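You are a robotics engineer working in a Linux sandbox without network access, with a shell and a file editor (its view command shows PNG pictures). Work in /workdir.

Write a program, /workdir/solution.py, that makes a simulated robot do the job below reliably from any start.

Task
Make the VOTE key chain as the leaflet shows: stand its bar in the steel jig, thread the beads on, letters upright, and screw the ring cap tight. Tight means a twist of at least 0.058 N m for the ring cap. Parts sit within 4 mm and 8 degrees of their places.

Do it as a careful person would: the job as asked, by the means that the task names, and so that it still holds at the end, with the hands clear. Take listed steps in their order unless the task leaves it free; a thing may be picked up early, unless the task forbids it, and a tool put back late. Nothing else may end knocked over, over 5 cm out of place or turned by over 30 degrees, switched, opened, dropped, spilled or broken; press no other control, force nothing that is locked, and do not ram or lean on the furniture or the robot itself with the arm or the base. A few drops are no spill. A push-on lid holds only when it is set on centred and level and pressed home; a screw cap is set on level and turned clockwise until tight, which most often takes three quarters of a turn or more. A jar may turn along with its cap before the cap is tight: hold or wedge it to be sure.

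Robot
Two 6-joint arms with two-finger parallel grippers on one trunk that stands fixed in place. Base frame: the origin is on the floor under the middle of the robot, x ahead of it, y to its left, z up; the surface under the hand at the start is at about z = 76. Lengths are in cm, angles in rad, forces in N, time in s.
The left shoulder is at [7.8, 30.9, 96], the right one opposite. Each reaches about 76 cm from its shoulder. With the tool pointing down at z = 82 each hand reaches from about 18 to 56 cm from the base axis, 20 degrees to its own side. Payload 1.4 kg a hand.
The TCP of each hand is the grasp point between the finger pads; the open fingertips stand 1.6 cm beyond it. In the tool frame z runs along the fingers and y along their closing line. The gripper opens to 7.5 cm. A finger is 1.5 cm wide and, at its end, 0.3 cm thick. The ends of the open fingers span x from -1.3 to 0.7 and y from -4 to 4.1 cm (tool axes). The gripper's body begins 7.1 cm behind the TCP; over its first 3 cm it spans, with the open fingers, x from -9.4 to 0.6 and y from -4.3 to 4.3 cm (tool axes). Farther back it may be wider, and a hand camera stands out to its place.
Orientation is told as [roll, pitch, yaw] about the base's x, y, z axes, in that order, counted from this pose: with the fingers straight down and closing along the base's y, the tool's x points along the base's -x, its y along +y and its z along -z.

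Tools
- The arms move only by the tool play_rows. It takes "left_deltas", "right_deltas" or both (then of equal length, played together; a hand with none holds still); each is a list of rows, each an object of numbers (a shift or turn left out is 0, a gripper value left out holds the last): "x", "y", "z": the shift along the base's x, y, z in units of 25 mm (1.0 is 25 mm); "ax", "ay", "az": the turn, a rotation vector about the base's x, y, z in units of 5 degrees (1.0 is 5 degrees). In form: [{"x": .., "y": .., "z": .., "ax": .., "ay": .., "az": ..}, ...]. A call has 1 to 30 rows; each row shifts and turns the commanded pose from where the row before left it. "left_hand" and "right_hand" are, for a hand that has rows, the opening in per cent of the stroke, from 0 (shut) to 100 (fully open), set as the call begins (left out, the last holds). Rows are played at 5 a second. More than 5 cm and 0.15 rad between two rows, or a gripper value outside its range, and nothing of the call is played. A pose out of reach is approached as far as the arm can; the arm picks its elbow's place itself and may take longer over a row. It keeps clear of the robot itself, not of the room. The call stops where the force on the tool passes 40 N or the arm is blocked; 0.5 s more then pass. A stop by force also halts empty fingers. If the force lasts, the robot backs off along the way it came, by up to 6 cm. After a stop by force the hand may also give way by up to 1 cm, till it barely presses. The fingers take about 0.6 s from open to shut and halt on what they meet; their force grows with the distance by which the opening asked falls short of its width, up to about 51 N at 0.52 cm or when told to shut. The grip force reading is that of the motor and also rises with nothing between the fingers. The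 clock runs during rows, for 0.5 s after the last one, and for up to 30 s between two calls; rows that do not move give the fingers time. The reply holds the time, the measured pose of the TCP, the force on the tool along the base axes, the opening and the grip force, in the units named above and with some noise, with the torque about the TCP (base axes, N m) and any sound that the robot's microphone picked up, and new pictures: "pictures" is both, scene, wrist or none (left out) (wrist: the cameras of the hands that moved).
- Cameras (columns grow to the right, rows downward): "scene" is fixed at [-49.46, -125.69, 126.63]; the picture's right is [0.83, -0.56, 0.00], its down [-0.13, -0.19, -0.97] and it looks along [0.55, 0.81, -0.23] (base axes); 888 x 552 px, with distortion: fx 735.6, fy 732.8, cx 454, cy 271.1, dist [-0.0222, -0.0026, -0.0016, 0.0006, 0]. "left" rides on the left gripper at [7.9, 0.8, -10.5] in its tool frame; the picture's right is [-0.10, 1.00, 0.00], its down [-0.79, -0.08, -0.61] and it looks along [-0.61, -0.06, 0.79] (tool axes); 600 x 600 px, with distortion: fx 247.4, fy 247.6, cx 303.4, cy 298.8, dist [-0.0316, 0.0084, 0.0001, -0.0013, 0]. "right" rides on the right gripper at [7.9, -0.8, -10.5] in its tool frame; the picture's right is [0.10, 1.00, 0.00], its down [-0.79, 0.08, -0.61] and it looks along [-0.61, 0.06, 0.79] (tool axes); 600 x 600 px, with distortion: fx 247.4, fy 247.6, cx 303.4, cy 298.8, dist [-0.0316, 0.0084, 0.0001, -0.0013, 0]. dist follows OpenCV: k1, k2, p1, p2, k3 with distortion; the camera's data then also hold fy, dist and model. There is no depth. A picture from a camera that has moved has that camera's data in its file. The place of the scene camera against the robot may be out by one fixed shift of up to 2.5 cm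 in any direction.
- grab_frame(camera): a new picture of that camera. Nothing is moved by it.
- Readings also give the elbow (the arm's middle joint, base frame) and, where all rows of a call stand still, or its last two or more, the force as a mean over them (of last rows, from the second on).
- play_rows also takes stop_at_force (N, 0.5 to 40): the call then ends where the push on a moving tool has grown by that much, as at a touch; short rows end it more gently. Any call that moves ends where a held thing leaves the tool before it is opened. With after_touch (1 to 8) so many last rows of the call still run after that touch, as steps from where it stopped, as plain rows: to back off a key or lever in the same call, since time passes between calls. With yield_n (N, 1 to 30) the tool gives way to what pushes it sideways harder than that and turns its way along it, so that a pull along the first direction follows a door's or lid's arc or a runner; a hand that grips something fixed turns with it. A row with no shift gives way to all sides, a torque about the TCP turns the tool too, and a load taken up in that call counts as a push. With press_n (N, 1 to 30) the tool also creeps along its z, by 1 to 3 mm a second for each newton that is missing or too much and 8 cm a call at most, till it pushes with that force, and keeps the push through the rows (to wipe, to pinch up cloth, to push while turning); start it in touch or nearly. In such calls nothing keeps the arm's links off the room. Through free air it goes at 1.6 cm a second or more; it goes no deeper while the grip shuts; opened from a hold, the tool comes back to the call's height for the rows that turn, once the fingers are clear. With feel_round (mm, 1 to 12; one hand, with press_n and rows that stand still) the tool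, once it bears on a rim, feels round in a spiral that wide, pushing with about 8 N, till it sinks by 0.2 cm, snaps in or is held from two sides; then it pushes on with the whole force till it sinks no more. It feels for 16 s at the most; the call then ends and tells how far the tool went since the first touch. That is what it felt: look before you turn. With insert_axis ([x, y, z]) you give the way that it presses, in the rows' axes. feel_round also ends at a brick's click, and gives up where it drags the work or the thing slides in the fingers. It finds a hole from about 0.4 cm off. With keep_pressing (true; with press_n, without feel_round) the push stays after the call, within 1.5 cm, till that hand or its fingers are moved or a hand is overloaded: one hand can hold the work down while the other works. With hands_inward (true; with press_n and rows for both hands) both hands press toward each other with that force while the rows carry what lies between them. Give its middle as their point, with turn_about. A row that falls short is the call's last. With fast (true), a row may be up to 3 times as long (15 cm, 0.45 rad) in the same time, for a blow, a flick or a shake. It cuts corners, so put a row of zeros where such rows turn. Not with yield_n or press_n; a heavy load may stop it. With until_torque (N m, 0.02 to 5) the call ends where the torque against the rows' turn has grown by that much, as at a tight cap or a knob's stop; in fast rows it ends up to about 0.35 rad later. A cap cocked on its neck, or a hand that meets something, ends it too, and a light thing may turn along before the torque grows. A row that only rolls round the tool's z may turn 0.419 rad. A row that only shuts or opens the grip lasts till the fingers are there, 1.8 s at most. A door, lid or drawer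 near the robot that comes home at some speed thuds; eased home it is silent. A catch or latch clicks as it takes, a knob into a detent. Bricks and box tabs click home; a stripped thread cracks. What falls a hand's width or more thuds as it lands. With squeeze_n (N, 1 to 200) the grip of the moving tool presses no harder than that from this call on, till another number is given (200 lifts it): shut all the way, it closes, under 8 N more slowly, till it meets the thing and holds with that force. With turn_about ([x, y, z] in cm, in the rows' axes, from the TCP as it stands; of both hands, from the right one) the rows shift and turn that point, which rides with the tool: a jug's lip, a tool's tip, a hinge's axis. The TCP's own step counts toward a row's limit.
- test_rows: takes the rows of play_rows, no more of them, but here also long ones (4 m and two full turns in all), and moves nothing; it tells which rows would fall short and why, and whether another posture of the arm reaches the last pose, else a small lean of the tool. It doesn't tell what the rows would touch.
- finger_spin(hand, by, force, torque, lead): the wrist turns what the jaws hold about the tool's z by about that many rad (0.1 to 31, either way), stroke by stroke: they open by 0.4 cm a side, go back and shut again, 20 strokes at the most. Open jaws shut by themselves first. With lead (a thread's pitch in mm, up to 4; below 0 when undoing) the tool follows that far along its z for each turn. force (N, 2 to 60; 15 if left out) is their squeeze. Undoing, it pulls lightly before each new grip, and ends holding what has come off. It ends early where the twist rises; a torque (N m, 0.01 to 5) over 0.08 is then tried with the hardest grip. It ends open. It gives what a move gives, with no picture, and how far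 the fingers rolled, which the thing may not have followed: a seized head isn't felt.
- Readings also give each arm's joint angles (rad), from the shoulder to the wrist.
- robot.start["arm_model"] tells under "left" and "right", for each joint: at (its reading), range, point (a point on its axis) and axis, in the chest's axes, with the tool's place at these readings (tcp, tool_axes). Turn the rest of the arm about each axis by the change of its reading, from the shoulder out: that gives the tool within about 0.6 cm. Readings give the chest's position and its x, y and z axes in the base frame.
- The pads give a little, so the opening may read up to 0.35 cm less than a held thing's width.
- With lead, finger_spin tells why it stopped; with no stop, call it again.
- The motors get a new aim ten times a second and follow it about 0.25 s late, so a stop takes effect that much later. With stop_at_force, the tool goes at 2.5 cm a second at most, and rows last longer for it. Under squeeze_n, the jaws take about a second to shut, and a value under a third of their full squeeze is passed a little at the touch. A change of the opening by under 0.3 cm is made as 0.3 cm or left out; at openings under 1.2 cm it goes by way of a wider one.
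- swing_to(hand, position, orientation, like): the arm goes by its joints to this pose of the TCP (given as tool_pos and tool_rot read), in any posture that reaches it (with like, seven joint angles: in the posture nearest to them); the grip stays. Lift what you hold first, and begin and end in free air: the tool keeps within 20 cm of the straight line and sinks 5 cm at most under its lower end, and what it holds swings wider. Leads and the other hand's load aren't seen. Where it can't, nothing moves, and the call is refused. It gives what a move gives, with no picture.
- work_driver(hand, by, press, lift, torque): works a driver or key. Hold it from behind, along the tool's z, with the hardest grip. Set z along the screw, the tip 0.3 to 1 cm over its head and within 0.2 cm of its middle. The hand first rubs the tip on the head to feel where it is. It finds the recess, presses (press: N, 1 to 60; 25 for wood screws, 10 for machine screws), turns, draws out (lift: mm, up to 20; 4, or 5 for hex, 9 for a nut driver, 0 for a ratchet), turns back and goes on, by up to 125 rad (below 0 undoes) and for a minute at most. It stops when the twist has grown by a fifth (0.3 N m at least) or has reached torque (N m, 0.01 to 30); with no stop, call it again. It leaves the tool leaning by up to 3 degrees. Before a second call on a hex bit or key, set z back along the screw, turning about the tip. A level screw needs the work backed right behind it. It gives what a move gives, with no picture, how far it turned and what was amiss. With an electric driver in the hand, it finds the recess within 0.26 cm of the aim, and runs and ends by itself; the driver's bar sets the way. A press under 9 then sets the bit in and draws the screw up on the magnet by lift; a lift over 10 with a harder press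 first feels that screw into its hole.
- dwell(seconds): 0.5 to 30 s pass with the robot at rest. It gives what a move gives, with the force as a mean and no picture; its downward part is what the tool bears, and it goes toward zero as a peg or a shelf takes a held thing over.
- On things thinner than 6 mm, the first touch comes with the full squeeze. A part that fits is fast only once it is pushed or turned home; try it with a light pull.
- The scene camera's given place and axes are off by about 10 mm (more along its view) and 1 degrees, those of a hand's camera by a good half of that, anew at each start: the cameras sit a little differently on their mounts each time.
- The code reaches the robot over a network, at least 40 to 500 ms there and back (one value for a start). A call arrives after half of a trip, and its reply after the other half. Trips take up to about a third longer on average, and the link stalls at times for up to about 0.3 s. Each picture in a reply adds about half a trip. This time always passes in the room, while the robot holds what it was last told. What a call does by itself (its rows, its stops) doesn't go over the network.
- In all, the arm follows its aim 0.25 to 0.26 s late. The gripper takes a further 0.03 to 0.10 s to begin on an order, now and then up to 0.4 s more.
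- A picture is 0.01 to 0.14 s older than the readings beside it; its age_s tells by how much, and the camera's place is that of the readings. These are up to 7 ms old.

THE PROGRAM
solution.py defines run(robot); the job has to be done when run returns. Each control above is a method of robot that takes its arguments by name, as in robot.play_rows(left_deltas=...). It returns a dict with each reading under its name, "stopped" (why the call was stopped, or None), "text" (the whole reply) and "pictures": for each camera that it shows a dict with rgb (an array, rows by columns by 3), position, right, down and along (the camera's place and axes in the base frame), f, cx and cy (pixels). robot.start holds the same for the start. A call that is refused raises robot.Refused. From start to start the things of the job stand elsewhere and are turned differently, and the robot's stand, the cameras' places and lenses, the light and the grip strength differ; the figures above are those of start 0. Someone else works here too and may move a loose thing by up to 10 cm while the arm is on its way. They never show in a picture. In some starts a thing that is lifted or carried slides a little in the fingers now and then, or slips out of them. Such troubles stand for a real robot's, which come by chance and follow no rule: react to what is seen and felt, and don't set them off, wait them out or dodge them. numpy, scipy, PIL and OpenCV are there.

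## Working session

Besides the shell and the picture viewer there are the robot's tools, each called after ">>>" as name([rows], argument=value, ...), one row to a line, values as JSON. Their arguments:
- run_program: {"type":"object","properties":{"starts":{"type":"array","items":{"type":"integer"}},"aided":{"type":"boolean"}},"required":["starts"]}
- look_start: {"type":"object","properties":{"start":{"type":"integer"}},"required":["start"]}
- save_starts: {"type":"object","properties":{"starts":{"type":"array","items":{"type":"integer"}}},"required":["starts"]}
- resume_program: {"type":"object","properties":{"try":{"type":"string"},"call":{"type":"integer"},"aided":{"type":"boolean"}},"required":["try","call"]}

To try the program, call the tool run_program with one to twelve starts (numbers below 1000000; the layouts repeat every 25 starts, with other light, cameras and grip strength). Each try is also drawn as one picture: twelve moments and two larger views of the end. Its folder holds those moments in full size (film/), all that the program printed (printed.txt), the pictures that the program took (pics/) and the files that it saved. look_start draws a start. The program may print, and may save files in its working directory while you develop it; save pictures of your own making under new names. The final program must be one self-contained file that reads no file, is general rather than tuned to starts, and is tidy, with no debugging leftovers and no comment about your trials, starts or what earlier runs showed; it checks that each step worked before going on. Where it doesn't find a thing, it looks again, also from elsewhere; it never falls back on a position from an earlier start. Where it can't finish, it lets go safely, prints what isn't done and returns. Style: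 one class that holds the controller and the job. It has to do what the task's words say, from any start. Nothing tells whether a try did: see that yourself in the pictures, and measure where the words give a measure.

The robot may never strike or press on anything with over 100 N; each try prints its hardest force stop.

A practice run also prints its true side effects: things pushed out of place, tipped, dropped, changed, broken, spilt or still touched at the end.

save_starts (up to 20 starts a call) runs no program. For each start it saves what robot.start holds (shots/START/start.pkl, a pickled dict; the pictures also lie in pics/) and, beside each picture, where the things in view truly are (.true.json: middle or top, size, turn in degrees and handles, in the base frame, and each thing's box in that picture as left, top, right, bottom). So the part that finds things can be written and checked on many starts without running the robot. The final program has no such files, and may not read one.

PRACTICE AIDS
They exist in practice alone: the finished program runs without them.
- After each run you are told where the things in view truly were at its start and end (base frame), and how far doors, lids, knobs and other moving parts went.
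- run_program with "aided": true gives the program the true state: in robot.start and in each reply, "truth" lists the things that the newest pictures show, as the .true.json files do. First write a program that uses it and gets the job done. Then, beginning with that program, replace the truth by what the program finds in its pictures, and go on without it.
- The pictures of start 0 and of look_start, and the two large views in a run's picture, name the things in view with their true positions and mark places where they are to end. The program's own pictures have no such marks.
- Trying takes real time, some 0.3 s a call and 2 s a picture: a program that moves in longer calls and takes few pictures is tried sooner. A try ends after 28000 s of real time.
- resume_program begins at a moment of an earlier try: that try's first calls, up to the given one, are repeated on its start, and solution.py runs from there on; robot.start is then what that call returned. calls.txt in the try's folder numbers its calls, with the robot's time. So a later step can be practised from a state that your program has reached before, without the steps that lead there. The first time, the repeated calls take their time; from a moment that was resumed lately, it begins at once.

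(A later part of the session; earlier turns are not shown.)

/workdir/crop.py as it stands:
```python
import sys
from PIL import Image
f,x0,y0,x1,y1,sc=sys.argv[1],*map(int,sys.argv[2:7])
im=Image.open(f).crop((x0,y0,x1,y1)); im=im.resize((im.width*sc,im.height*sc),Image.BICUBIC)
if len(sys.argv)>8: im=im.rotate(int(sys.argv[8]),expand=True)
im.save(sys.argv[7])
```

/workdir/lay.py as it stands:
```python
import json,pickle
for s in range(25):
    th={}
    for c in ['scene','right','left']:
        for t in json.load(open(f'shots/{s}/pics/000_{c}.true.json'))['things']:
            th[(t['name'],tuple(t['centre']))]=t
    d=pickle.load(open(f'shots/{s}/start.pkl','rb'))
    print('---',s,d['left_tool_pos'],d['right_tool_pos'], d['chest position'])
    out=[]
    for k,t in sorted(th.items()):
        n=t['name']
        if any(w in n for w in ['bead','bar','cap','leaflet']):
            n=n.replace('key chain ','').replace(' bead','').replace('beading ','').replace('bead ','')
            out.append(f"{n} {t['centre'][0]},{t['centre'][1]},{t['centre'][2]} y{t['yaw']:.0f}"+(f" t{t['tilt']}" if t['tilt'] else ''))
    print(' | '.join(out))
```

View /workdir/tmp/a.png

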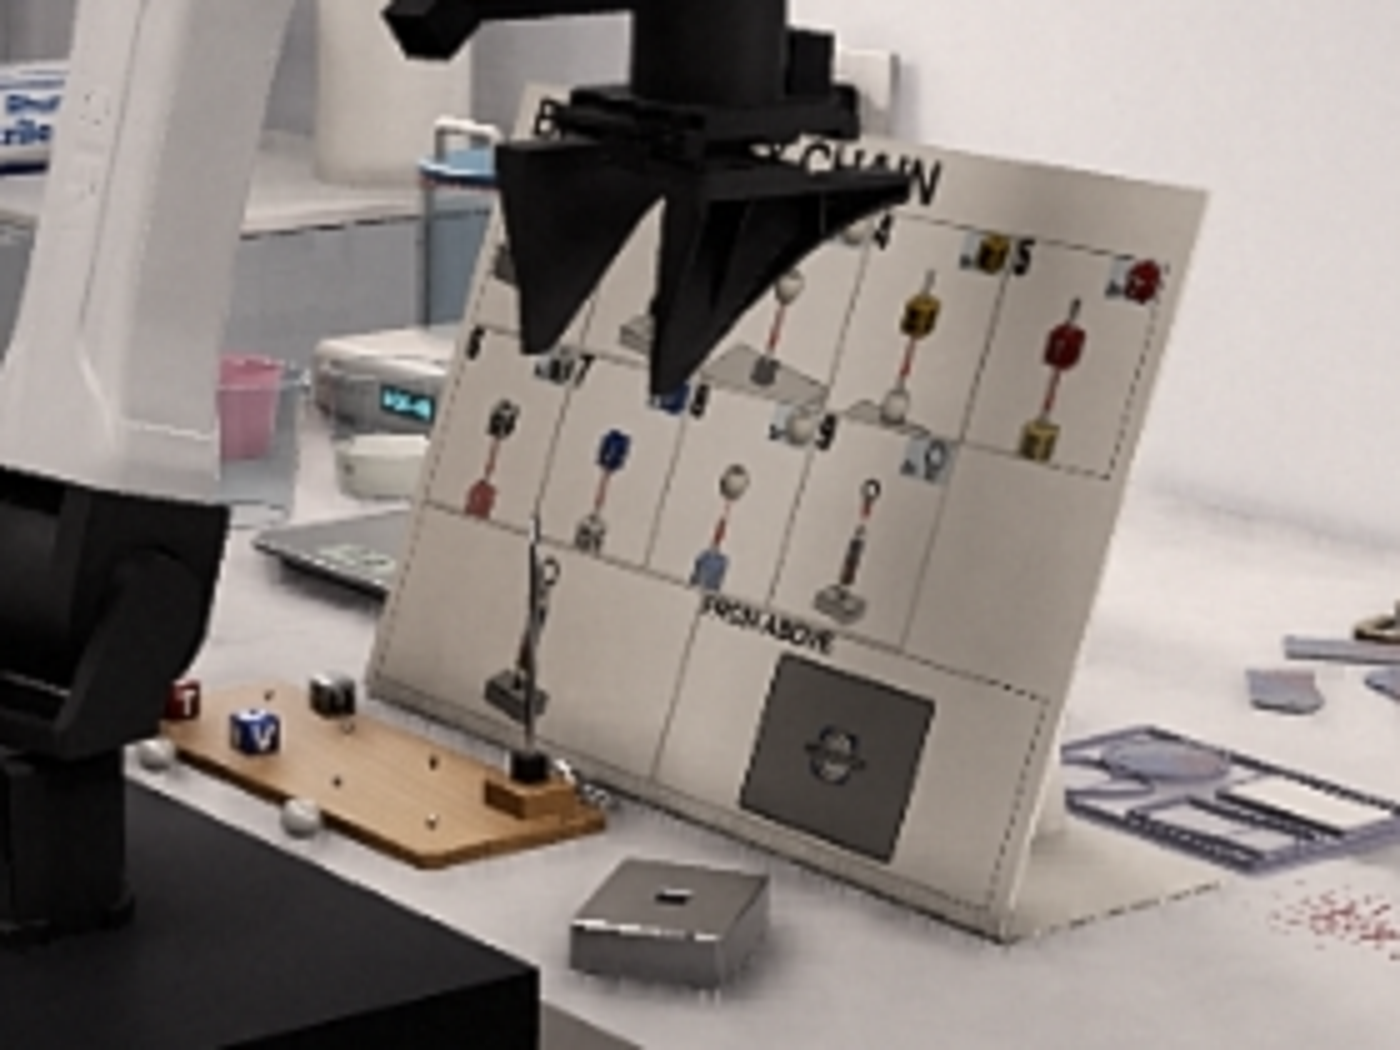

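View /workdir/tmp/b.png

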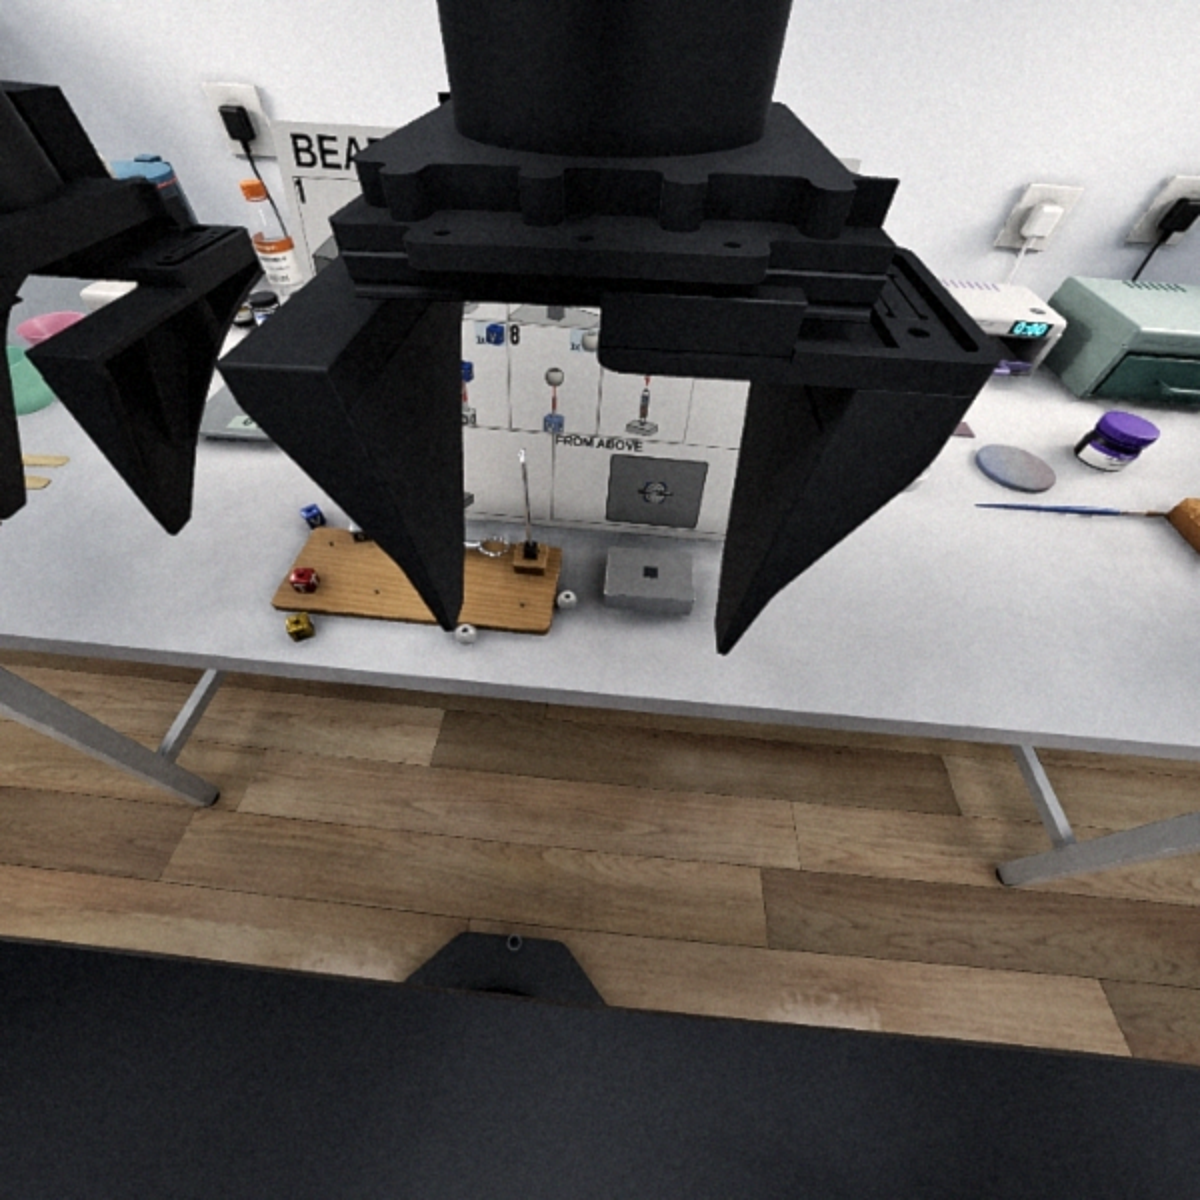

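View /workdir/tmp/c.png

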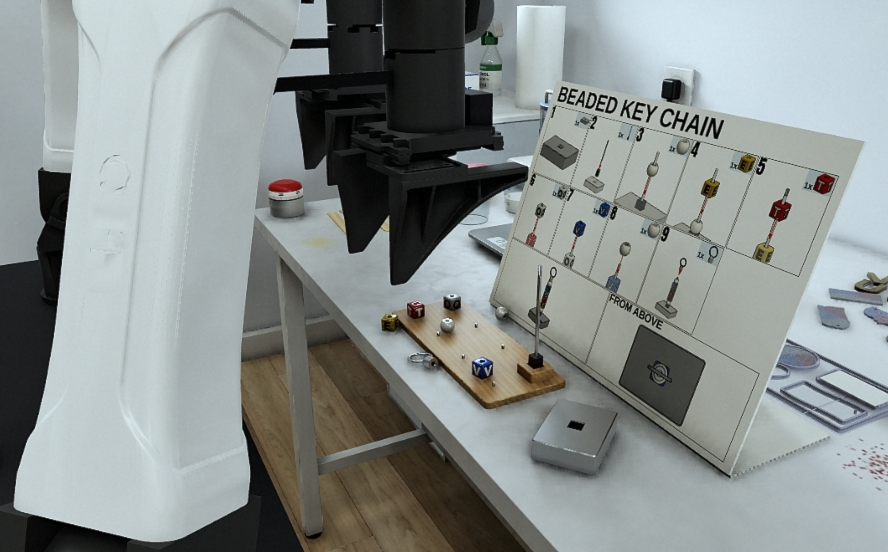

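```bash
cd /workdir; python3 -c "
from PIL import Image
import json
W=Image.new('RGB',(5*400,5*249))
for s in range(25):
    W.paste(Image.open(f'shots/{s}/pics/000_scene.png').resize((400,249)),((s%5)*400,(s//5)*249))
    j=json.load(open(f'shots/{s}/pics/000_scene.json')); r=json.load(open(f'shots/{s}/pics/000_right.json'));print(s,j['position'],j['f'],r['f'],r['cx'],r['cy'],r['dist'],Image.open(f'shots/{s}/pics/000_right.png').size)
W.save('tmp/a.png')
"; python3 crop.py shots/3/pics/000_scene.png 370 230 690 490 5 tmp/b.png
```

```text
0 [-49.46, -125.69, 126.63] 735.6 247.4 303.4 298.8 [-0.0316, 0.0084, 0.0001, -0.0013, 0] (600, 600)
1 [-17.9, 68.66, 124.37] 735.6 247.4 303.4 298.8 [-0.0316, 0.0084, 0.0001, -0.0013, 0] (600, 600)
2 [13.64, 24.14, 171.91] 735.6 247.4 303.4 298.8 [-0.0316, 0.0084, 0.0001, -0.0013, 0] (600, 600)
3 [10.17, -51.47, 118.52] 735.6 247.4 303.4 298.8 [-0.0316, 0.0084, 0.0001, -0.0013, 0] (600, 600)
4 [10.17, -65.84, 110.6] 735.6 247.4 303.4 298.8 [-0.0316, 0.0084, 0.0001, -0.0013, 0] (600, 600)
5 [3.27, 63.45, 113.82] 735.6 247.4 303.4 298.8 [-0.0316, 0.0084, 0.0001, -0.0013, 0] (600, 600)
6 [-1.16, -61.39, 134.95] 735.6 247.4 303.4 298.8 [-0.0316, 0.0084, 0.0001, -0.0013, 0] (600, 600)
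7 [-5.02, -43.16, 157.98] 735.6 247.4 303.4 298.8 [-0.0316, 0.0084, 0.0001, -0.0013, 0] (600, 600)
8 [11.45, 69.34, 114.66] 735.6 247.4 303.4 298.8 [-0.0316, 0.0084, 0.0001, -0.0013, 0] (600, 600)
9 [11.27, -57.46, 133.8] 735.6 247.4 303.4 298.8 [-0.0316, 0.0084, 0.0001, -0.0013, 0] (600, 600)
10 [15.19, -50.47, 138.73] 729.2 247.4 303.4 298.8 [-0.0316, 0.0084, 0.0001, -0.0013, 0] (600, 600)
11 [13.06, 52.11, 147.89] 735.6 247.4 303.4 298.8 [-0.0316, 0.0084, 0.0001, -0.0013, 0] (600, 600)
12 [5.18, 14.34, 172.46] 735.6 247.4 303.4 298.8 [-0.0316, 0.0084, 0.0001, -0.0013, 0] (600, 600)
13 [16.61, 78.56, 109.22] 735.6 247.4 303.4 298.8 [-0.0316, 0.0084, 0.0001, -0.0013, 0] (600, 600)
14 [6.88, 72.18, 111.92] 735.6 247.4 303.4 298.8 [-0.0316, 0.0084, 0.0001, -0.0013, 0] (600, 600)
15 [17.52, -13.38, 163.91] 735.6 247.4 303.4 298.8 [-0.0316, 0.0084, 0.0001, -0.0013, 0] (600, 600)
16 [11.26, -60.21, 129.78] 735.6 247.4 303.4 298.8 [-0.0316, 0.0084, 0.0001, -0.0013, 0] (600, 600)
17 [20.66, 7.41, 174.66] 735.6 247.4 303.4 298.8 [-0.0316, 0.0084, 0.0001, -0.0013, 0] (600, 600)
18 [-13.59, -70.17, 115.98] 735.6 247.4 303.4 298.8 [-0.0316, 0.0084, 0.0001, -0.0013, 0] (600, 600)
19 [2.3, -56.04, 132.3] 735.6 247.4 303.4 298.8 [-0.0316, 0.0084, 0.0001, -0.0013, 0] (600, 600)
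20 [6.24, -61.56, 134.63] 735.6 247.4 303.4 298.8 [-0.0316, 0.0084, 0.0001, -0.0013, 0] (600, 600)
21 [2.39, -53.97, 135.99] 735.6 247.4 303.4 298.8 [-0.0316, 0.0084, 0.0001, -0.0013, 0] (600, 600)
22 [-5.43, 65.02, 134.41] 735.6 247.4 303.4 298.8 [-0.0316, 0.0084, 0.0001, -0.0013, 0] (600, 600)
23 [11.82, -13.72, 170.92] 735.6 247.4 303.4 298.8 [-0.0316, 0.0084, 0.0001, -0.0013, 0] (600, 600)
24 [13.78, 7.05, 173.18] 735.6 247.4 303.4 298.8 [-0.0316, 0.0084, 0.0001, -0.0013, 0] (600, 600)
```

View /workdir/tmp/a.png

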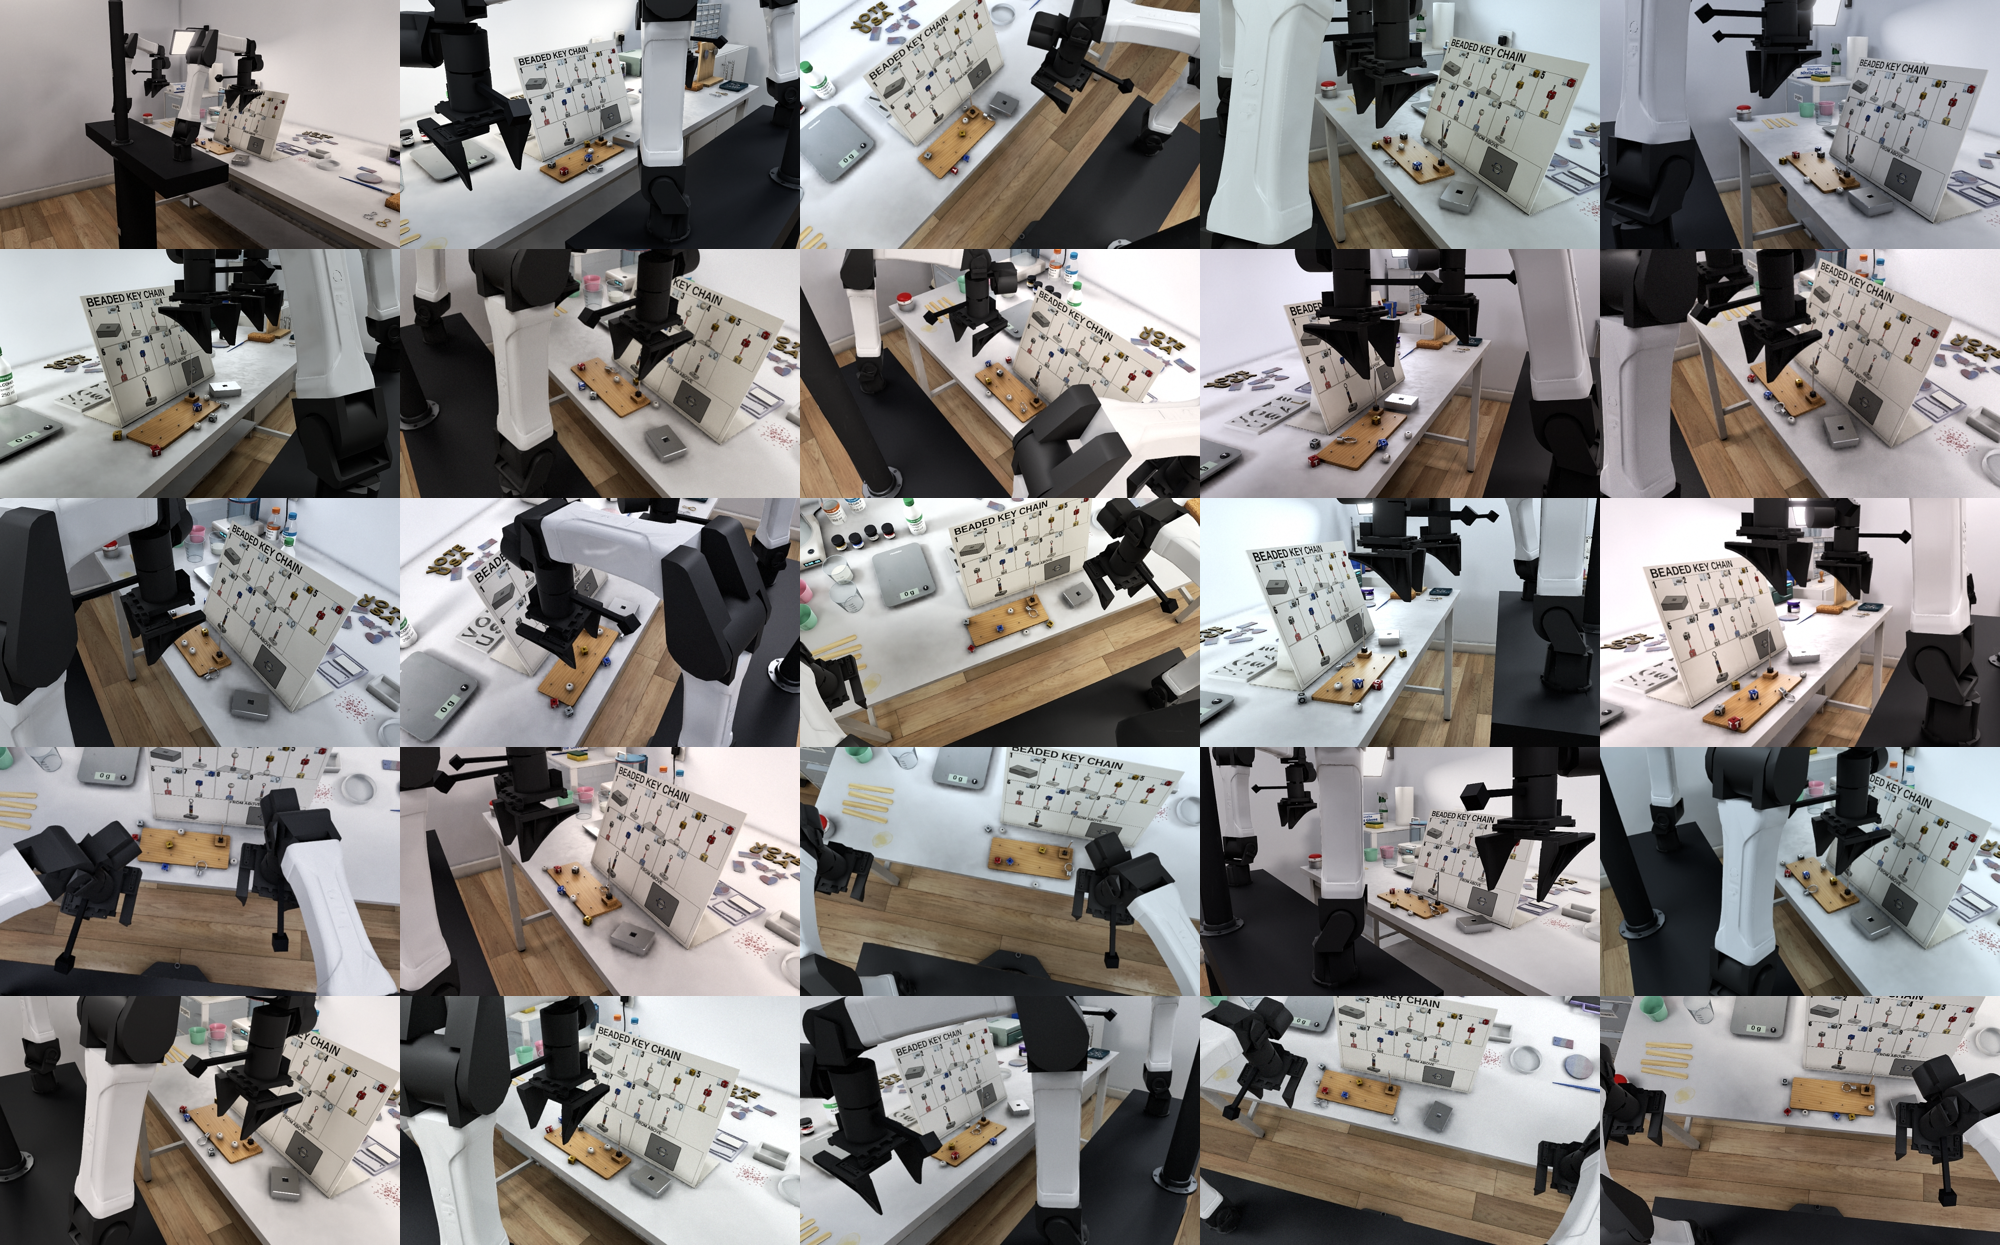

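View /workdir/tmp/b.png

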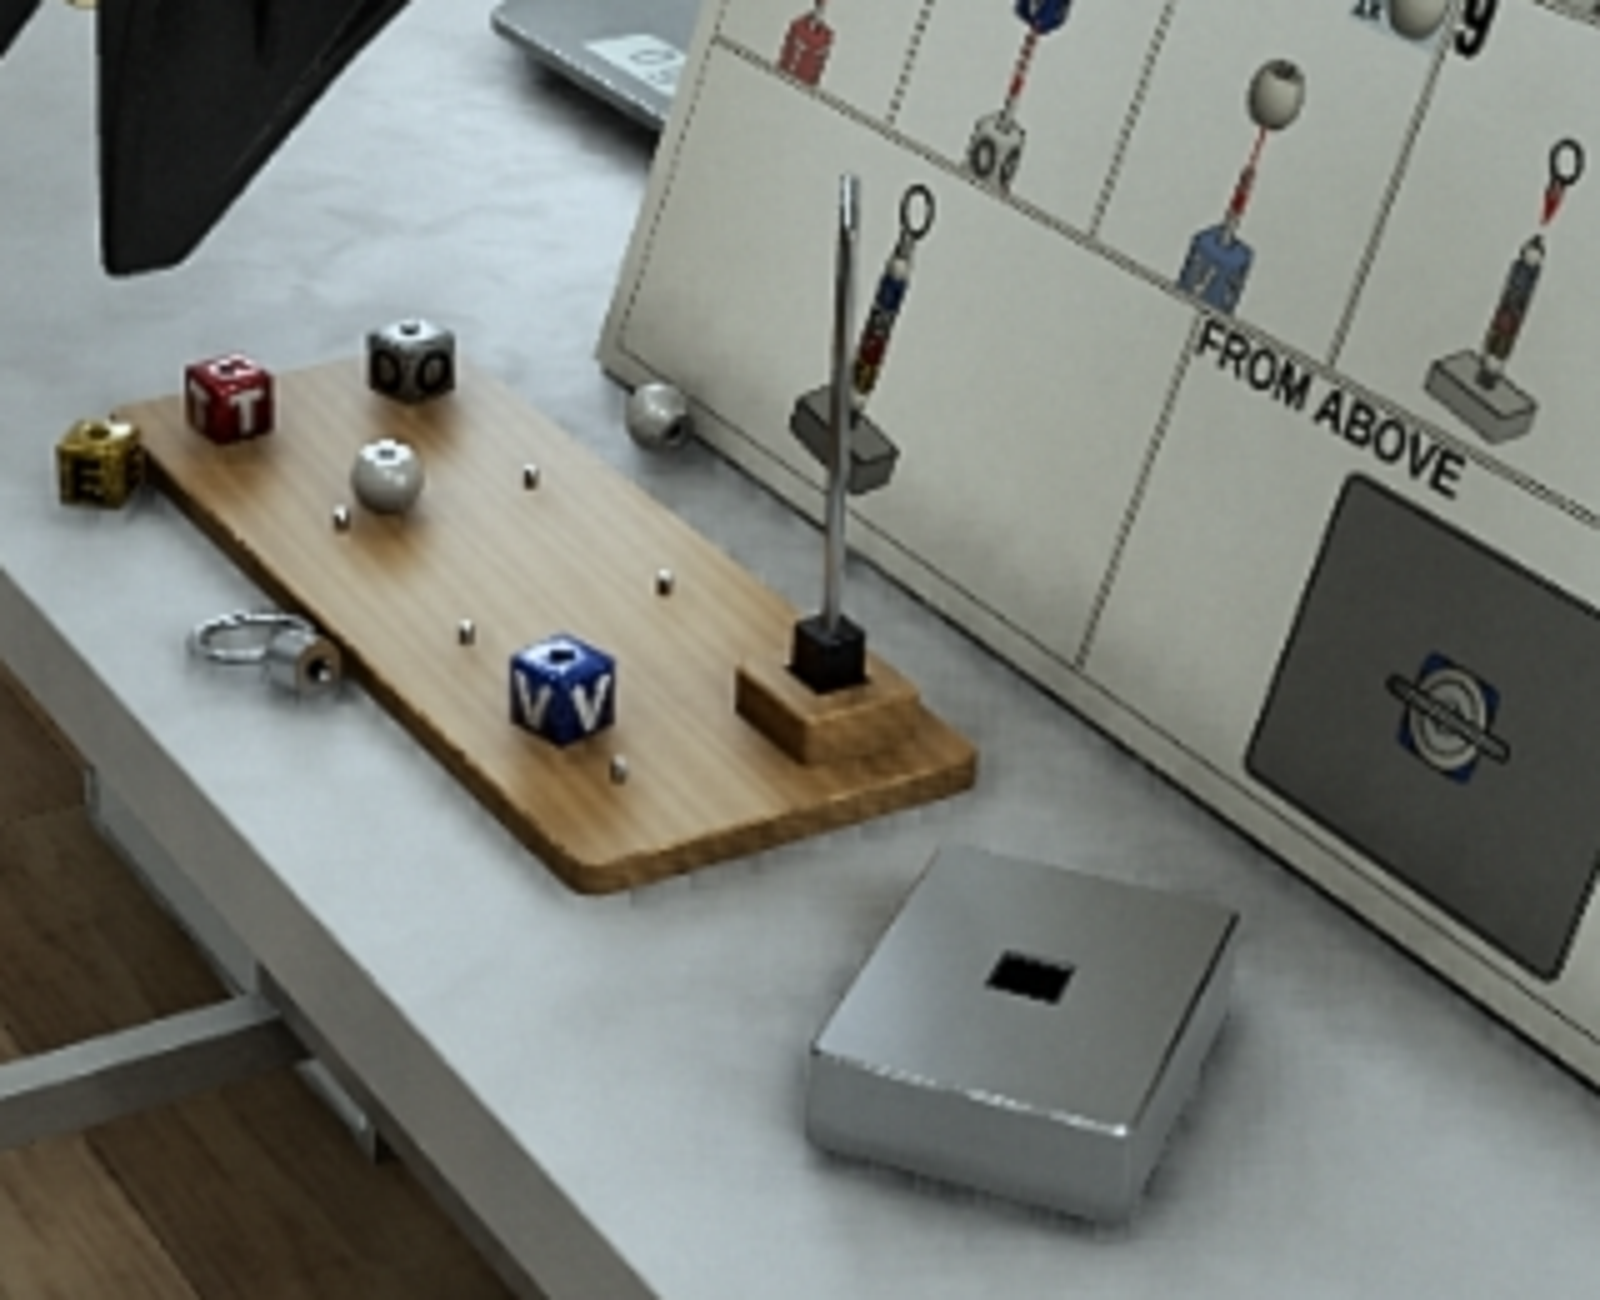

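```bash
cd /workdir
cat > solution.py <<'E'
import numpy as np, time, os, pickle
def run(robot):
    print(os.getcwd(), os.listdir('.'), os.cpu_count())
    t0=time.time()
    log=[]
    def go(rows,tag='',**k):
        r=robot.play_rows(right_deltas=rows,**k)
        print(tag,r['time_s'],r['right_tool_pos'],r['right_tool_rot'],r['right_joint angles'],r['right_wrist_force'],r['stopped'])
        return r
    r=go([{}],'zero'); print(r['text']); print(r.keys())
    go([{}],'zero');go([{}]*5,'zero')
    go([{'z':-0.5}]*4,'z-5')
    go([{}],'zero');go([{}]*5,'zero')
    for ax in 'xyz':
        for i in range(10): go([{ax:0.04}],ax+'+1mm')
        for i in range(14): go([{ax:-0.04}],ax+'-1mm')
    print(time.time()-t0)
    print(robot.test_rows(right_deltas=[{'x':10}])['text'])
E
```

```text
(no output)
```

>>> run_program(starts=[0], aided=true)

```text
start 0: the program ran to its end; ended at 91 s after 79 calls; force stops 0; side effects: none; picture: runs/003_start0/film.png
truly, at the start (base frame, cm): beading jig middle [38.4, -24.1, 77.1], turned 35.0 degrees; key chain bar middle [43.6, -8.8, 83.2], turned -90.0 degrees; round bead middle [34.6, 6.6, 76.7], turned 167.0 degrees; gold e bead middle [39.9, 14.9, 76.8], turned -82.0 degrees; red t bead middle [38.4, 10.8, 77.6], turned -85.0 degrees; silver o bead middle [44.8, 7.3, 77.6], turned -11.0 degrees; blue v bead middle [38.4, 4.4, 77.6], turned -96.0 degrees; round bead middle [34.6, -4.6, 76.7], turned 80.0 degrees; ring cap middle [47.3, -7.9, 76.6], turned -14.0 degrees; key chain leaflet middle [56.0, -10.0, 90.5], turned -90.0 degrees; stir stick middle [43.4, 53.2, 76.1], turned -94.0 degrees; stir stick middle [46.6, 54.0, 76.1], turned -89.0 degrees; stir stick middle [49.8, 53.2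, 76.1], turned -92.0 degrees; bead board middle [41.0, 1.0, 77.0], turned -90.0 degrees; stir stick middle [53.0, 54.0, 76.1], turned -87.0 degrees; mixing cup middle [65.0, 45.0, 80.3], turned -90.0 degrees
truly, at the end (base frame, cm): beading jig middle [38.4, -24.1, 77.1], turned 35.0 degrees; key chain bar middle [43.6, -8.8, 83.2], turned -90.0 degrees; round bead middle [34.6, 6.6, 76.7], turned 167.0 degrees; gold e bead middle [39.9, 14.9, 76.8], turned -82.0 degrees; red t bead middle [38.4, 10.8, 77.6], turned -85.0 degrees; silver o bead middle [44.8, 7.3, 77.6], turned -11.0 degrees; blue v bead middle [38.4, 4.4, 77.6], turned -96.0 degrees; round bead middle [34.6, -4.6, 76.7], turned 80.0 degrees; ring cap middle [47.3, -7.9, 76.6], turned -14.0 degrees; key chain leaflet middle [56.0, -10.0, 90.5], turned -90.0 degrees; stir stick middle [43.4, 53.2, 76.1], turned -94.0 degrees; stir stick middle [46.6, 54.0, 76.1], turned -89.0 degrees; bead board middle [41.0, 1.0, 77.0], turned -90.0 degrees; stir stick middle [49.8, 53.2, 76.1], turned -92.0 degrees; stir stick middle [53.0, 54.0, 76.1], turned -87.0 degrees; charm mould middle [69.5, -23.0, 76.4], turned -90.0 degrees
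ne
z+1mm 71.3 [34.7, -23.37, 96.1] [0.005, -0.004, 0.002] [0.195, 0.248, 0.0, 1.62, 1.269, 1.566, 0.194] [-0.8, 0.1, -1.7] None
z+1mm 72.4 [34.69, -23.41, 96.11] [0.005, -0.002, 0.0] [0.194, 0.248, 0.0, 1.62, 1.271, 1.566, 0.194] [0.7, 1.2, -1.3] None
z+1mm 73.6 [34.66, -23.44, 96.2] [0.005, 0.0, 0.0] [0.192, 0.248, 0.0, 1.618, 1.274, 1.566, 0.192] [-0.6, -0.2, -1.7] None
z+1mm 74.7 [34.66, -23.44, 96.37] [0.005, 0.0, 0.0] [0.194, 0.248, 0.0, 1.611, 1.281, 1.566, 0.192] [-0.8, -0.1, -1.9] None
z-1mm 75.8 [34.62, -23.49, 96.32] [0.005, 0.0, 0.0] [0.192, 0.246, 0.0, 1.614, 1.279, 1.566, 0.192] [2.6, 1.4, 0.6] None
z-1mm 77.0 [34.62, -23.45, 96.3] [0.005, 0.0, 0.002] [0.194, 0.246, 0.0, 1.614, 1.279, 1.566, 0.192] [2.1, 1.8, 0.8] None
z-1mm 78.1 [34.58, -23.45, 96.17] [0.005, 0.002, 0.002] [0.194, 0.248, 0.0, 1.62, 1.276, 1.566, 0.192] [-3.2, -0.4, -0.8] None
z-1mm 79.2 [34.66, -23.42, 96.12] [0.005, -0.002, 0.001] [0.194, 0.248, 0.0, 1.62, 1.272, 1.566, 0.192] [-0.4, -0.1, 1.3] None
z-1mm 80.3 [34.61, -23.42, 96.07] [0.005, 0.0, 0.001] [0.194, 0.248, 0.0, 1.623, 1.271, 1.566, 0.192] [0.9, 0.3, 0.1] None
z-1mm 81.5 [34.61, -23.49, 95.93] [0.005, 0.0, 0.001] [0.192, 0.246, 0.0, 1.63, 1.265, 1.566, 0.192] [2.5, 0.4, 1.8] None
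z-1mm 82.7 [34.58, -23.49, 95.79] [0.005, 0.0, 0.001] [0.192, 0.246, 0.0, 1.635, 1.258, 1.566, 0.192] [3.7, 0.8, 1.0] None
z-1mm 83.8 [34.61, -23.41, 95.7] [0.005, -0.002, 0.003] [0.194, 0.248, 0.0, 1.637, 1.255, 1.566, 0.192] [2.5, 1.0, 1.3] None
z-1mm 84.9 [34.62, -23.48, 95.64] [0.005, -0.002, 0.001] [0.194, 0.246, 0.0, 1.641, 1.251, 1.566, 0.192] [1.9, -0.6, 1.3] None
z-1mm 86.0 [34.62, -23.46, 95.54] [0.005, -0.002, 0.001] [0.194, 0.248, 0.0, 1.644, 1.248, 1.566, 0.192] [-2.5, -0.5, -1.0] None
z-1mm 87.2 [34.55, -23.49, 95.45] [0.005, 0.0, 0.001] [0.194, 0.248, 0.0, 1.648, 1.246, 1.566, 0.192] [1.4, 0.2, 0.4] None
z-1mm 88.3 [34.59, -23.46, 95.35] [0.005, 0.0, 0.001] [0.192, 0.248, 0.0, 1.651, 1.243, 1.566, 0.192] [0.3, 0.3, 1.7] None
z-1mm 89.5 [34.51, -23.49, 95.28] [0.005, 0.002, 0.002] [0.194, 0.246, 0.0, 1.656, 1.239, 1.566, 0.192] [2.6, 1.5, 0.9] None
z-1mm 90.6 [34.55, -23.47, 95.17] [0.005, 0.0, 0.002] [0.194, 0.248, 0.0, 1.66, 1.234, 1.566, 0.192] [0.8, 0.3, 0.8] None
66.52387142181396
right hand would fall short: row 1 (row 1: joint 4 at its end (1 is at the shoulder); short by 12.2 cm and 0.0 rad; no clear posture reaches the last pose from here; it does with the tool turned by [0.367, -0.367, 0.0] rad about the base axes)
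```

```bash
cd /workdir; ls runs runs/003_start0; head -c 8500 runs/003_start0/printed.txt | cut -c1-150; head -5 runs/003_start0/calls.txt
```

```text
runs:
003_start0

runs/003_start0:
calls.txt
film
film.png
pics
printed.txt
solution.py
/workdir/runs/003_start0 ['.link', 'solution.py', 'printed.txt', 'pics'] 2
zero 1.0 [35.04, -23.01, 100.5] [0.005, -0.002, 0.003] [0.204, 0.271, 0.0, 1.417, 1.45, 1.566, 0.199] [-0.2, -0.2, -0.1] None
time_s: 1.0
left_tool_pos: [28.08, 43.23, 98.1]
left_tool_rot: [0.007, 0.002, 0.006]
left_wrist_force: [-0.8, -0.1, -0.9]
left_mean force: [-0.32, 0.0, 0.07]
left_ft_torque: [-0.03, -0.01, -0.02]
left_width: 7.49
left_finger_force: 0.0
left_joint angles: [-0.459, 0.089, 0.0, 1.73, 1.323, 1.578, -0.456]
left_elbow: [9.9, 31.9, 122.3]
right_tool_pos: [35.04, -23.01, 100.5]
right_tool_rot: [0.005, -0.002, 0.003]
right_wrist_force: [-0.2, -0.2, -0.1]
right_mean force: [0.02, -0.04, -0.27]
right_ft_torque: [-0.01, 0.01, 0.03]
right_width: 7.49
right_finger_force: 0.0
right_joint angles: [0.204, 0.271, 0.0, 1.417, 1.45, 1.566, 0.199]
right_elbow: [14.9, -28.2, 121.41]
right joints allow a turn about the tool's z of: [1.92, -2.269]
chest position: [-0.0, -0.0, 95.99]
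chest axes: [[1.0, 0.0, 0.0], [0.0, 1.0, 0.0], [0.0, 0.0, 1.0]]
dict_keys(['stopped', 'text', 'time_s', 'left_tool_pos', 'left_tool_rot', 'left_wrist_force', 'left_mean force', 'left_ft_torque', 'left_width', 'left
zero 2.1 [35.04, -23.01, 100.5] [0.005, -0.002, 0.003] [0.204, 0.271, 0.0, 1.417, 1.45, 1.566, 0.199] [-0.1, 0.4, -0.3] None
zero 4.1 [35.04, -23.01, 100.5] [0.005, -0.002, 0.003] [0.204, 0.271, 0.0, 1.417, 1.45, 1.566, 0.199] [-0.4, 0.6, 0.1] None
z-5 5.8 [34.99, -23.08, 95.57] [0.005, -0.002, 0.001] [0.202, 0.264, 0.0, 1.623, 1.251, 1.566, 0.199] [1.0, -0.4, 1.4] None
zero 6.9 [34.98, -23.08, 95.56] [0.005, -0.002, 0.001] [0.202, 0.264, 0.0, 1.623, 1.251, 1.566, 0.199] [1.2, 0.5, 1.2] None
zero 8.9 [34.98, -23.09, 95.56] [0.005, -0.002, 0.001] [0.202, 0.264, 0.0, 1.623, 1.251, 1.566, 0.199] [0.7, 0.5, 0.1] None
x+1mm 10.0 [35.01, -23.06, 95.46] [0.005, 0.0, 0.003] [0.202, 0.265, 0.0, 1.623, 1.251, 1.566, 0.199] [-1.7, -0.4, -1.1] None
x+1mm 11.1 [35.18, -23.01, 95.43] [0.005, 0.0, 0.003] [0.202, 0.272, 0.0, 1.618, 1.25, 1.566, 0.199] [-3.4, 0.1, -1.3] None
x+1mm 12.3 [35.35, -23.02, 95.45] [0.005, -0.004, 0.001] [0.202, 0.276, 0.0, 1.611, 1.251, 1.566, 0.199] [-3.8, -1.0, -1.6] None
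x+1mm 13.4 [35.47, -23.0, 95.47] [0.007, -0.005, 0.002] [0.201, 0.279, 0.0, 1.604, 1.251, 1.566, 0.199] [-4.2, -0.9, -1.0] None
x+1mm 14.5 [35.55, -23.02, 95.49] [0.007, -0.005, 0.002] [0.201, 0.283, 0.0, 1.6, 1.251, 1.566, 0.199] [-3.1, -0.5, -1.2] None
x+1mm 15.7 [35.68, -23.0, 95.49] [0.007, -0.005, 0.002] [0.199, 0.286, 0.0, 1.595, 1.253, 1.566, 0.199] [-4.8, 0.6, -1.2] None
x+1mm 16.8 [35.8, -22.99, 95.49] [0.007, -0.005, 0.002] [0.199, 0.291, 0.0, 1.588, 1.255, 1.566, 0.199] [-4.7, -0.5, -2.7] None
x+1mm 17.9 [35.81, -22.99, 95.49] [0.007, -0.005, 0.002] [0.199, 0.291, 0.0, 1.588, 1.255, 1.566, 0.199] [-3.1, -0.2, -1.0] None
x+1mm 19.1 [35.97, -23.01, 95.51] [0.007, -0.007, 0.0] [0.199, 0.297, 0.0, 1.581, 1.257, 1.566, 0.199] [-3.8, 0.2, -1.5] None
x+1mm 20.2 [36.04, -22.95, 95.46] [0.007, -0.005, 0.002] [0.199, 0.302, 0.0, 1.576, 1.258, 1.566, 0.199] [-3.0, 0.5, -1.5] None
x-1mm 21.4 [35.99, -22.94, 95.44] [0.007, -0.004, 0.002] [0.201, 0.3, 0.0, 1.58, 1.257, 1.566, 0.199] [3.1, 0.2, 0.9] None
x-1mm 22.5 [35.96, -22.95, 95.49] [0.005, -0.003, 0.002] [0.201, 0.298, 0.0, 1.58, 1.258, 1.566, 0.199] [4.0, 0.7, -0.8] None
x-1mm 23.6 [35.96, -22.95, 95.49] [0.005, -0.003, 0.002] [0.201, 0.298, 0.0, 1.58, 1.258, 1.566, 0.199] [3.1, 0.2, 0.0] None
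x-1mm 24.7 [35.67, -22.97, 95.43] [0.005, 0.0, 0.003] [0.201, 0.293, 0.0, 1.59, 1.257, 1.566, 0.199] [3.1, 0.7, -0.5] None
x-1mm 25.9 [35.56, -23.0, 95.47] [0.005, 0.0, 0.003] [0.201, 0.288, 0.0, 1.595, 1.257, 1.566, 0.199] [3.1, 0.8, 0.6] None
x-1mm 27.0 [35.45, -23.01, 95.51] [0.005, 0.0, 0.003] [0.201, 0.283, 0.0, 1.6, 1.257, 1.566, 0.199] [2.9, 0.4, 1.2] None
x-1mm 28.1 [35.36, -23.0, 95.42] [0.005, 0.002, 0.005] [0.202, 0.281, 0.0, 1.606, 1.255, 1.566, 0.199] [5.3, 0.3, 0.7] None
x-1mm 29.3 [35.16, -23.01, 95.45] [0.005, 0.002, 0.003] [0.202, 0.274, 0.0, 1.613, 1.255, 1.566, 0.199] [3.5, 0.3, 1.6] None
x-1mm 30.4 [35.1, -23.04, 95.44] [0.005, 0.002, 0.003] [0.202, 0.272, 0.0, 1.618, 1.253, 1.566, 0.199] [3.5, 1.2, 0.6] None
x-1mm 31.6 [34.95, -23.01, 95.37] [0.005, 0.002, 0.005] [0.204, 0.267, 0.0, 1.625, 1.25, 1.566, 0.199] [2.9, 0.4, 0.3] None
x-1mm 32.7 [34.97, -23.03, 95.45] [0.005, 0.0, 0.005] [0.204, 0.265, 0.0, 1.625, 1.251, 1.566, 0.199] [2.8, 0.3, 1.1] None
x-1mm 33.8 [34.79, -23.0, 95.4] [0.005, 0.002, 0.007] [0.206, 0.262, 0.0, 1.632, 1.25, 1.566, 0.199] [3.8, 0.1, 0.3] None
x-1mm 34.9 [34.79, -23.02, 95.45] [0.005, 0.0, 0.007] [0.206, 0.26, 0.0, 1.632, 1.25, 1.566, 0.199] [3.6, -0.3, 0.8] None
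x-1mm 36.1 [34.62, -23.01, 95.46] [0.005, 0.002, 0.007] [0.208, 0.253, 0.0, 1.639, 1.248, 1.566, 0.201] [4.2, 1.0, 1.3] None
y+1mm 37.2 [34.6, -22.93, 95.46] [0.005, 0.002, 0.007] [0.209, 0.255, 0.0, 1.639, 1.25, 1.566, 0.201] [1.4, -0.6, -0.8] None
y+1mm 38.3 [34.68, -22.82, 95.55] [0.005, -0.002, 0.009] [0.213, 0.255, 0.0, 1.635, 1.25, 1.566, 0.204] [-1.2, -1.8, -1.4] None
y+1mm 39.5 [34.67, -22.66, 95.54] [0.005, -0.002, 0.007] [0.216, 0.255, 0.0, 1.634, 1.25, 1.566, 0.209] [-2.2, -1.4, -0.8] None
y+1mm 40.6 [34.65, -22.57, 95.54] [0.005, -0.002, 0.007] [0.22, 0.255, 0.0, 1.634, 1.25, 1.566, 0.211] [-0.4, -0.6, 0.1] None
y+1mm 41.8 [34.62, -22.48, 95.48] [0.005, -0.002, 0.007] [0.222, 0.255, 0.0, 1.635, 1.248, 1.566, 0.215] [1.1, -0.6, -0.4] None
y+1mm 42.9 [34.64, -22.47, 95.5] [0.007, -0.002, 0.007] [0.222, 0.255, 0.0, 1.635, 1.248, 1.566, 0.215] [-3.1, -1.1, -1.5] None
y+1mm 44.1 [34.62, -22.39, 95.51] [0.007, -0.002, 0.007] [0.225, 0.255, 0.0, 1.635, 1.248, 1.566, 0.218] [-0.8, -0.6, -0.3] None
y+1mm 45.2 [34.67, -22.35, 95.52] [0.007, -0.003, 0.007] [0.225, 0.257, 0.0, 1.632, 1.248, 1.566, 0.218] [-2.5, -2.0, -2.1] None
y+1mm 46.4 [34.66, -22.26, 95.53] [0.007, -0.003, 0.007] [0.229, 0.257, 0.0, 1.632, 1.248, 1.566, 0.222] [-2.8, -1.8, -0.8] None
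y+1mm 47.5 [34.71, -22.05, 95.54] [0.007, -0.005, 0.007] [0.234, 0.258, 0.0, 1.628, 1.248, 1.566, 0.227] [-3.1, -0.9, -1.8] None
y-1mm 48.6 [34.72, -22.17, 95.57] [0.007, -0.005, 0.004] [0.23, 0.258, 0.0, 1.628, 1.248, 1.566, 0.227] [-3.7, -0.7, -1.2] None
y-1mm 49.8 [34.7, -22.21, 95.53] [0.007, -0.004, 0.004] [0.229, 0.258, 0.0, 1.63, 1.248, 1.566, 0.227] [1.2, 1.6, 0.9] None
y-1mm 50.9 [34.67, -22.25, 95.5] [0.007, -0.004, 0.002] [0.229, 0.258, 0.0, 1.632, 1.248, 1.566, 0.225] [3.0, 0.9, 1.5] None
y-1mm 52.0 [34.65, -22.33, 95.43] [0.006, -0.002, 0.0] [0.225, 0.258, 0.0, 1.634, 1.248, 1.566, 0.225] [1.2, 0.4, 0.5] None
y-1mm 53.2 [34.61, -22.53, 95.4] [0.005, 0.002, 0.0] [0.22, 0.257, 0.0, 1.637, 1.248, 1.566, 0.22] [3.6, 1.4, 1.2] None
y-1mm 54.3 [34.59, -22.62, 95.37] [0.005, 0.002, 0.0] [0.216, 0.257, 0.0, 1.641, 1.246, 1.566, 0.216] [3.1, 1.5, 0.7] None
y-1mm 55.4 [34.57, -22.79, 95.35] [0.005, 0.002, 0.0] [0.213, 0.255, 0.0, 1.642, 1.244, 1.566, 0.211] [3.4, 1.3, 0.7] None
y-1mm 56.6 [34.56, -22.79, 95.35] [0.005, 0.002, 0.0] [0.213, 0.255, 0.0, 1.642, 1.246, 1.566, 0.211] [3.5, 1.4, 0.9] None
y-1mm 57.7 [34.57, -22.9, 95.4] [0.005, 0.002, 0.002] [0.209, 0.253, 0.0, 1.644, 1.246, 1.566, 0.209] [3.0, 0.4, 0.5] None
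y-1mm 58.8 [34.57, -23.01, 95.41] [0.005, 0.002, 0.002] [0.208, 0.251, 0.0, 1.644, 1.246, 1.566, 0.206] [2.7, 0.7, -0.9] None
y-1mm 60.0 [34.6, -23.06, 95.42] [0.005, 0.0, 0.002] [0.204, 0.251, 0.0, 1.644, 1.246, 1.566, 0.202] [3.1, 0.7, -0.1] None
y-1mm 61.1 [34.6, -23.17, 95.42] [0.005, 0.0, 0.002] [0.201, 0.251, 0.0, 1.644, 1.246, 1.566, 0.201] [1.7, 0.2, -0.7] None
y-1mm 62.2 [34.62, -23.26, 95.42] [0.005, 0.0, 0.0] [0.199, 0.251, 0.0, 1.644, 1.246, 1.566, 0.197] [1.6, 0.3, 0.2] None
y-1mm 63.4 [34.64, -23.37, 95.45] [0.005, 0.0, 0.0] [0.195, 0.251, 0.0, 1.644, 1.246, 1.566, 0.195] [1.6, 1.1, -0.1] None
z+1mm 64.5 [34.6, -23.42, 95.54] [0.005, 0.0, 0.0] [0.195, 0.248, 0.0, 1.644, 1.248, 1.566, 0.194] [1.0, 1.3, -1.2] None
z+1mm 65.7 [34.63, -23.37, 95.58] [0.005, -0.002, 0.002] [0.195, 0.248, 0.0, 1.641, 1.251, 1.566, 0.195] [-0.8, -0.2, -1.4] None
z+1mm 66.8 [34.67, -23.34, 95.72] [0.005, -0.002, 0.002] [0.197, 0.248, 0.0, 1.635, 1.255, 1.566, 0.195] [-0.
1 1.0 s play_rows
2 2.1 s play_rows
3 4.1 s play_rows
4 5.8 s play_rows
5 6.9 s play_rows
```

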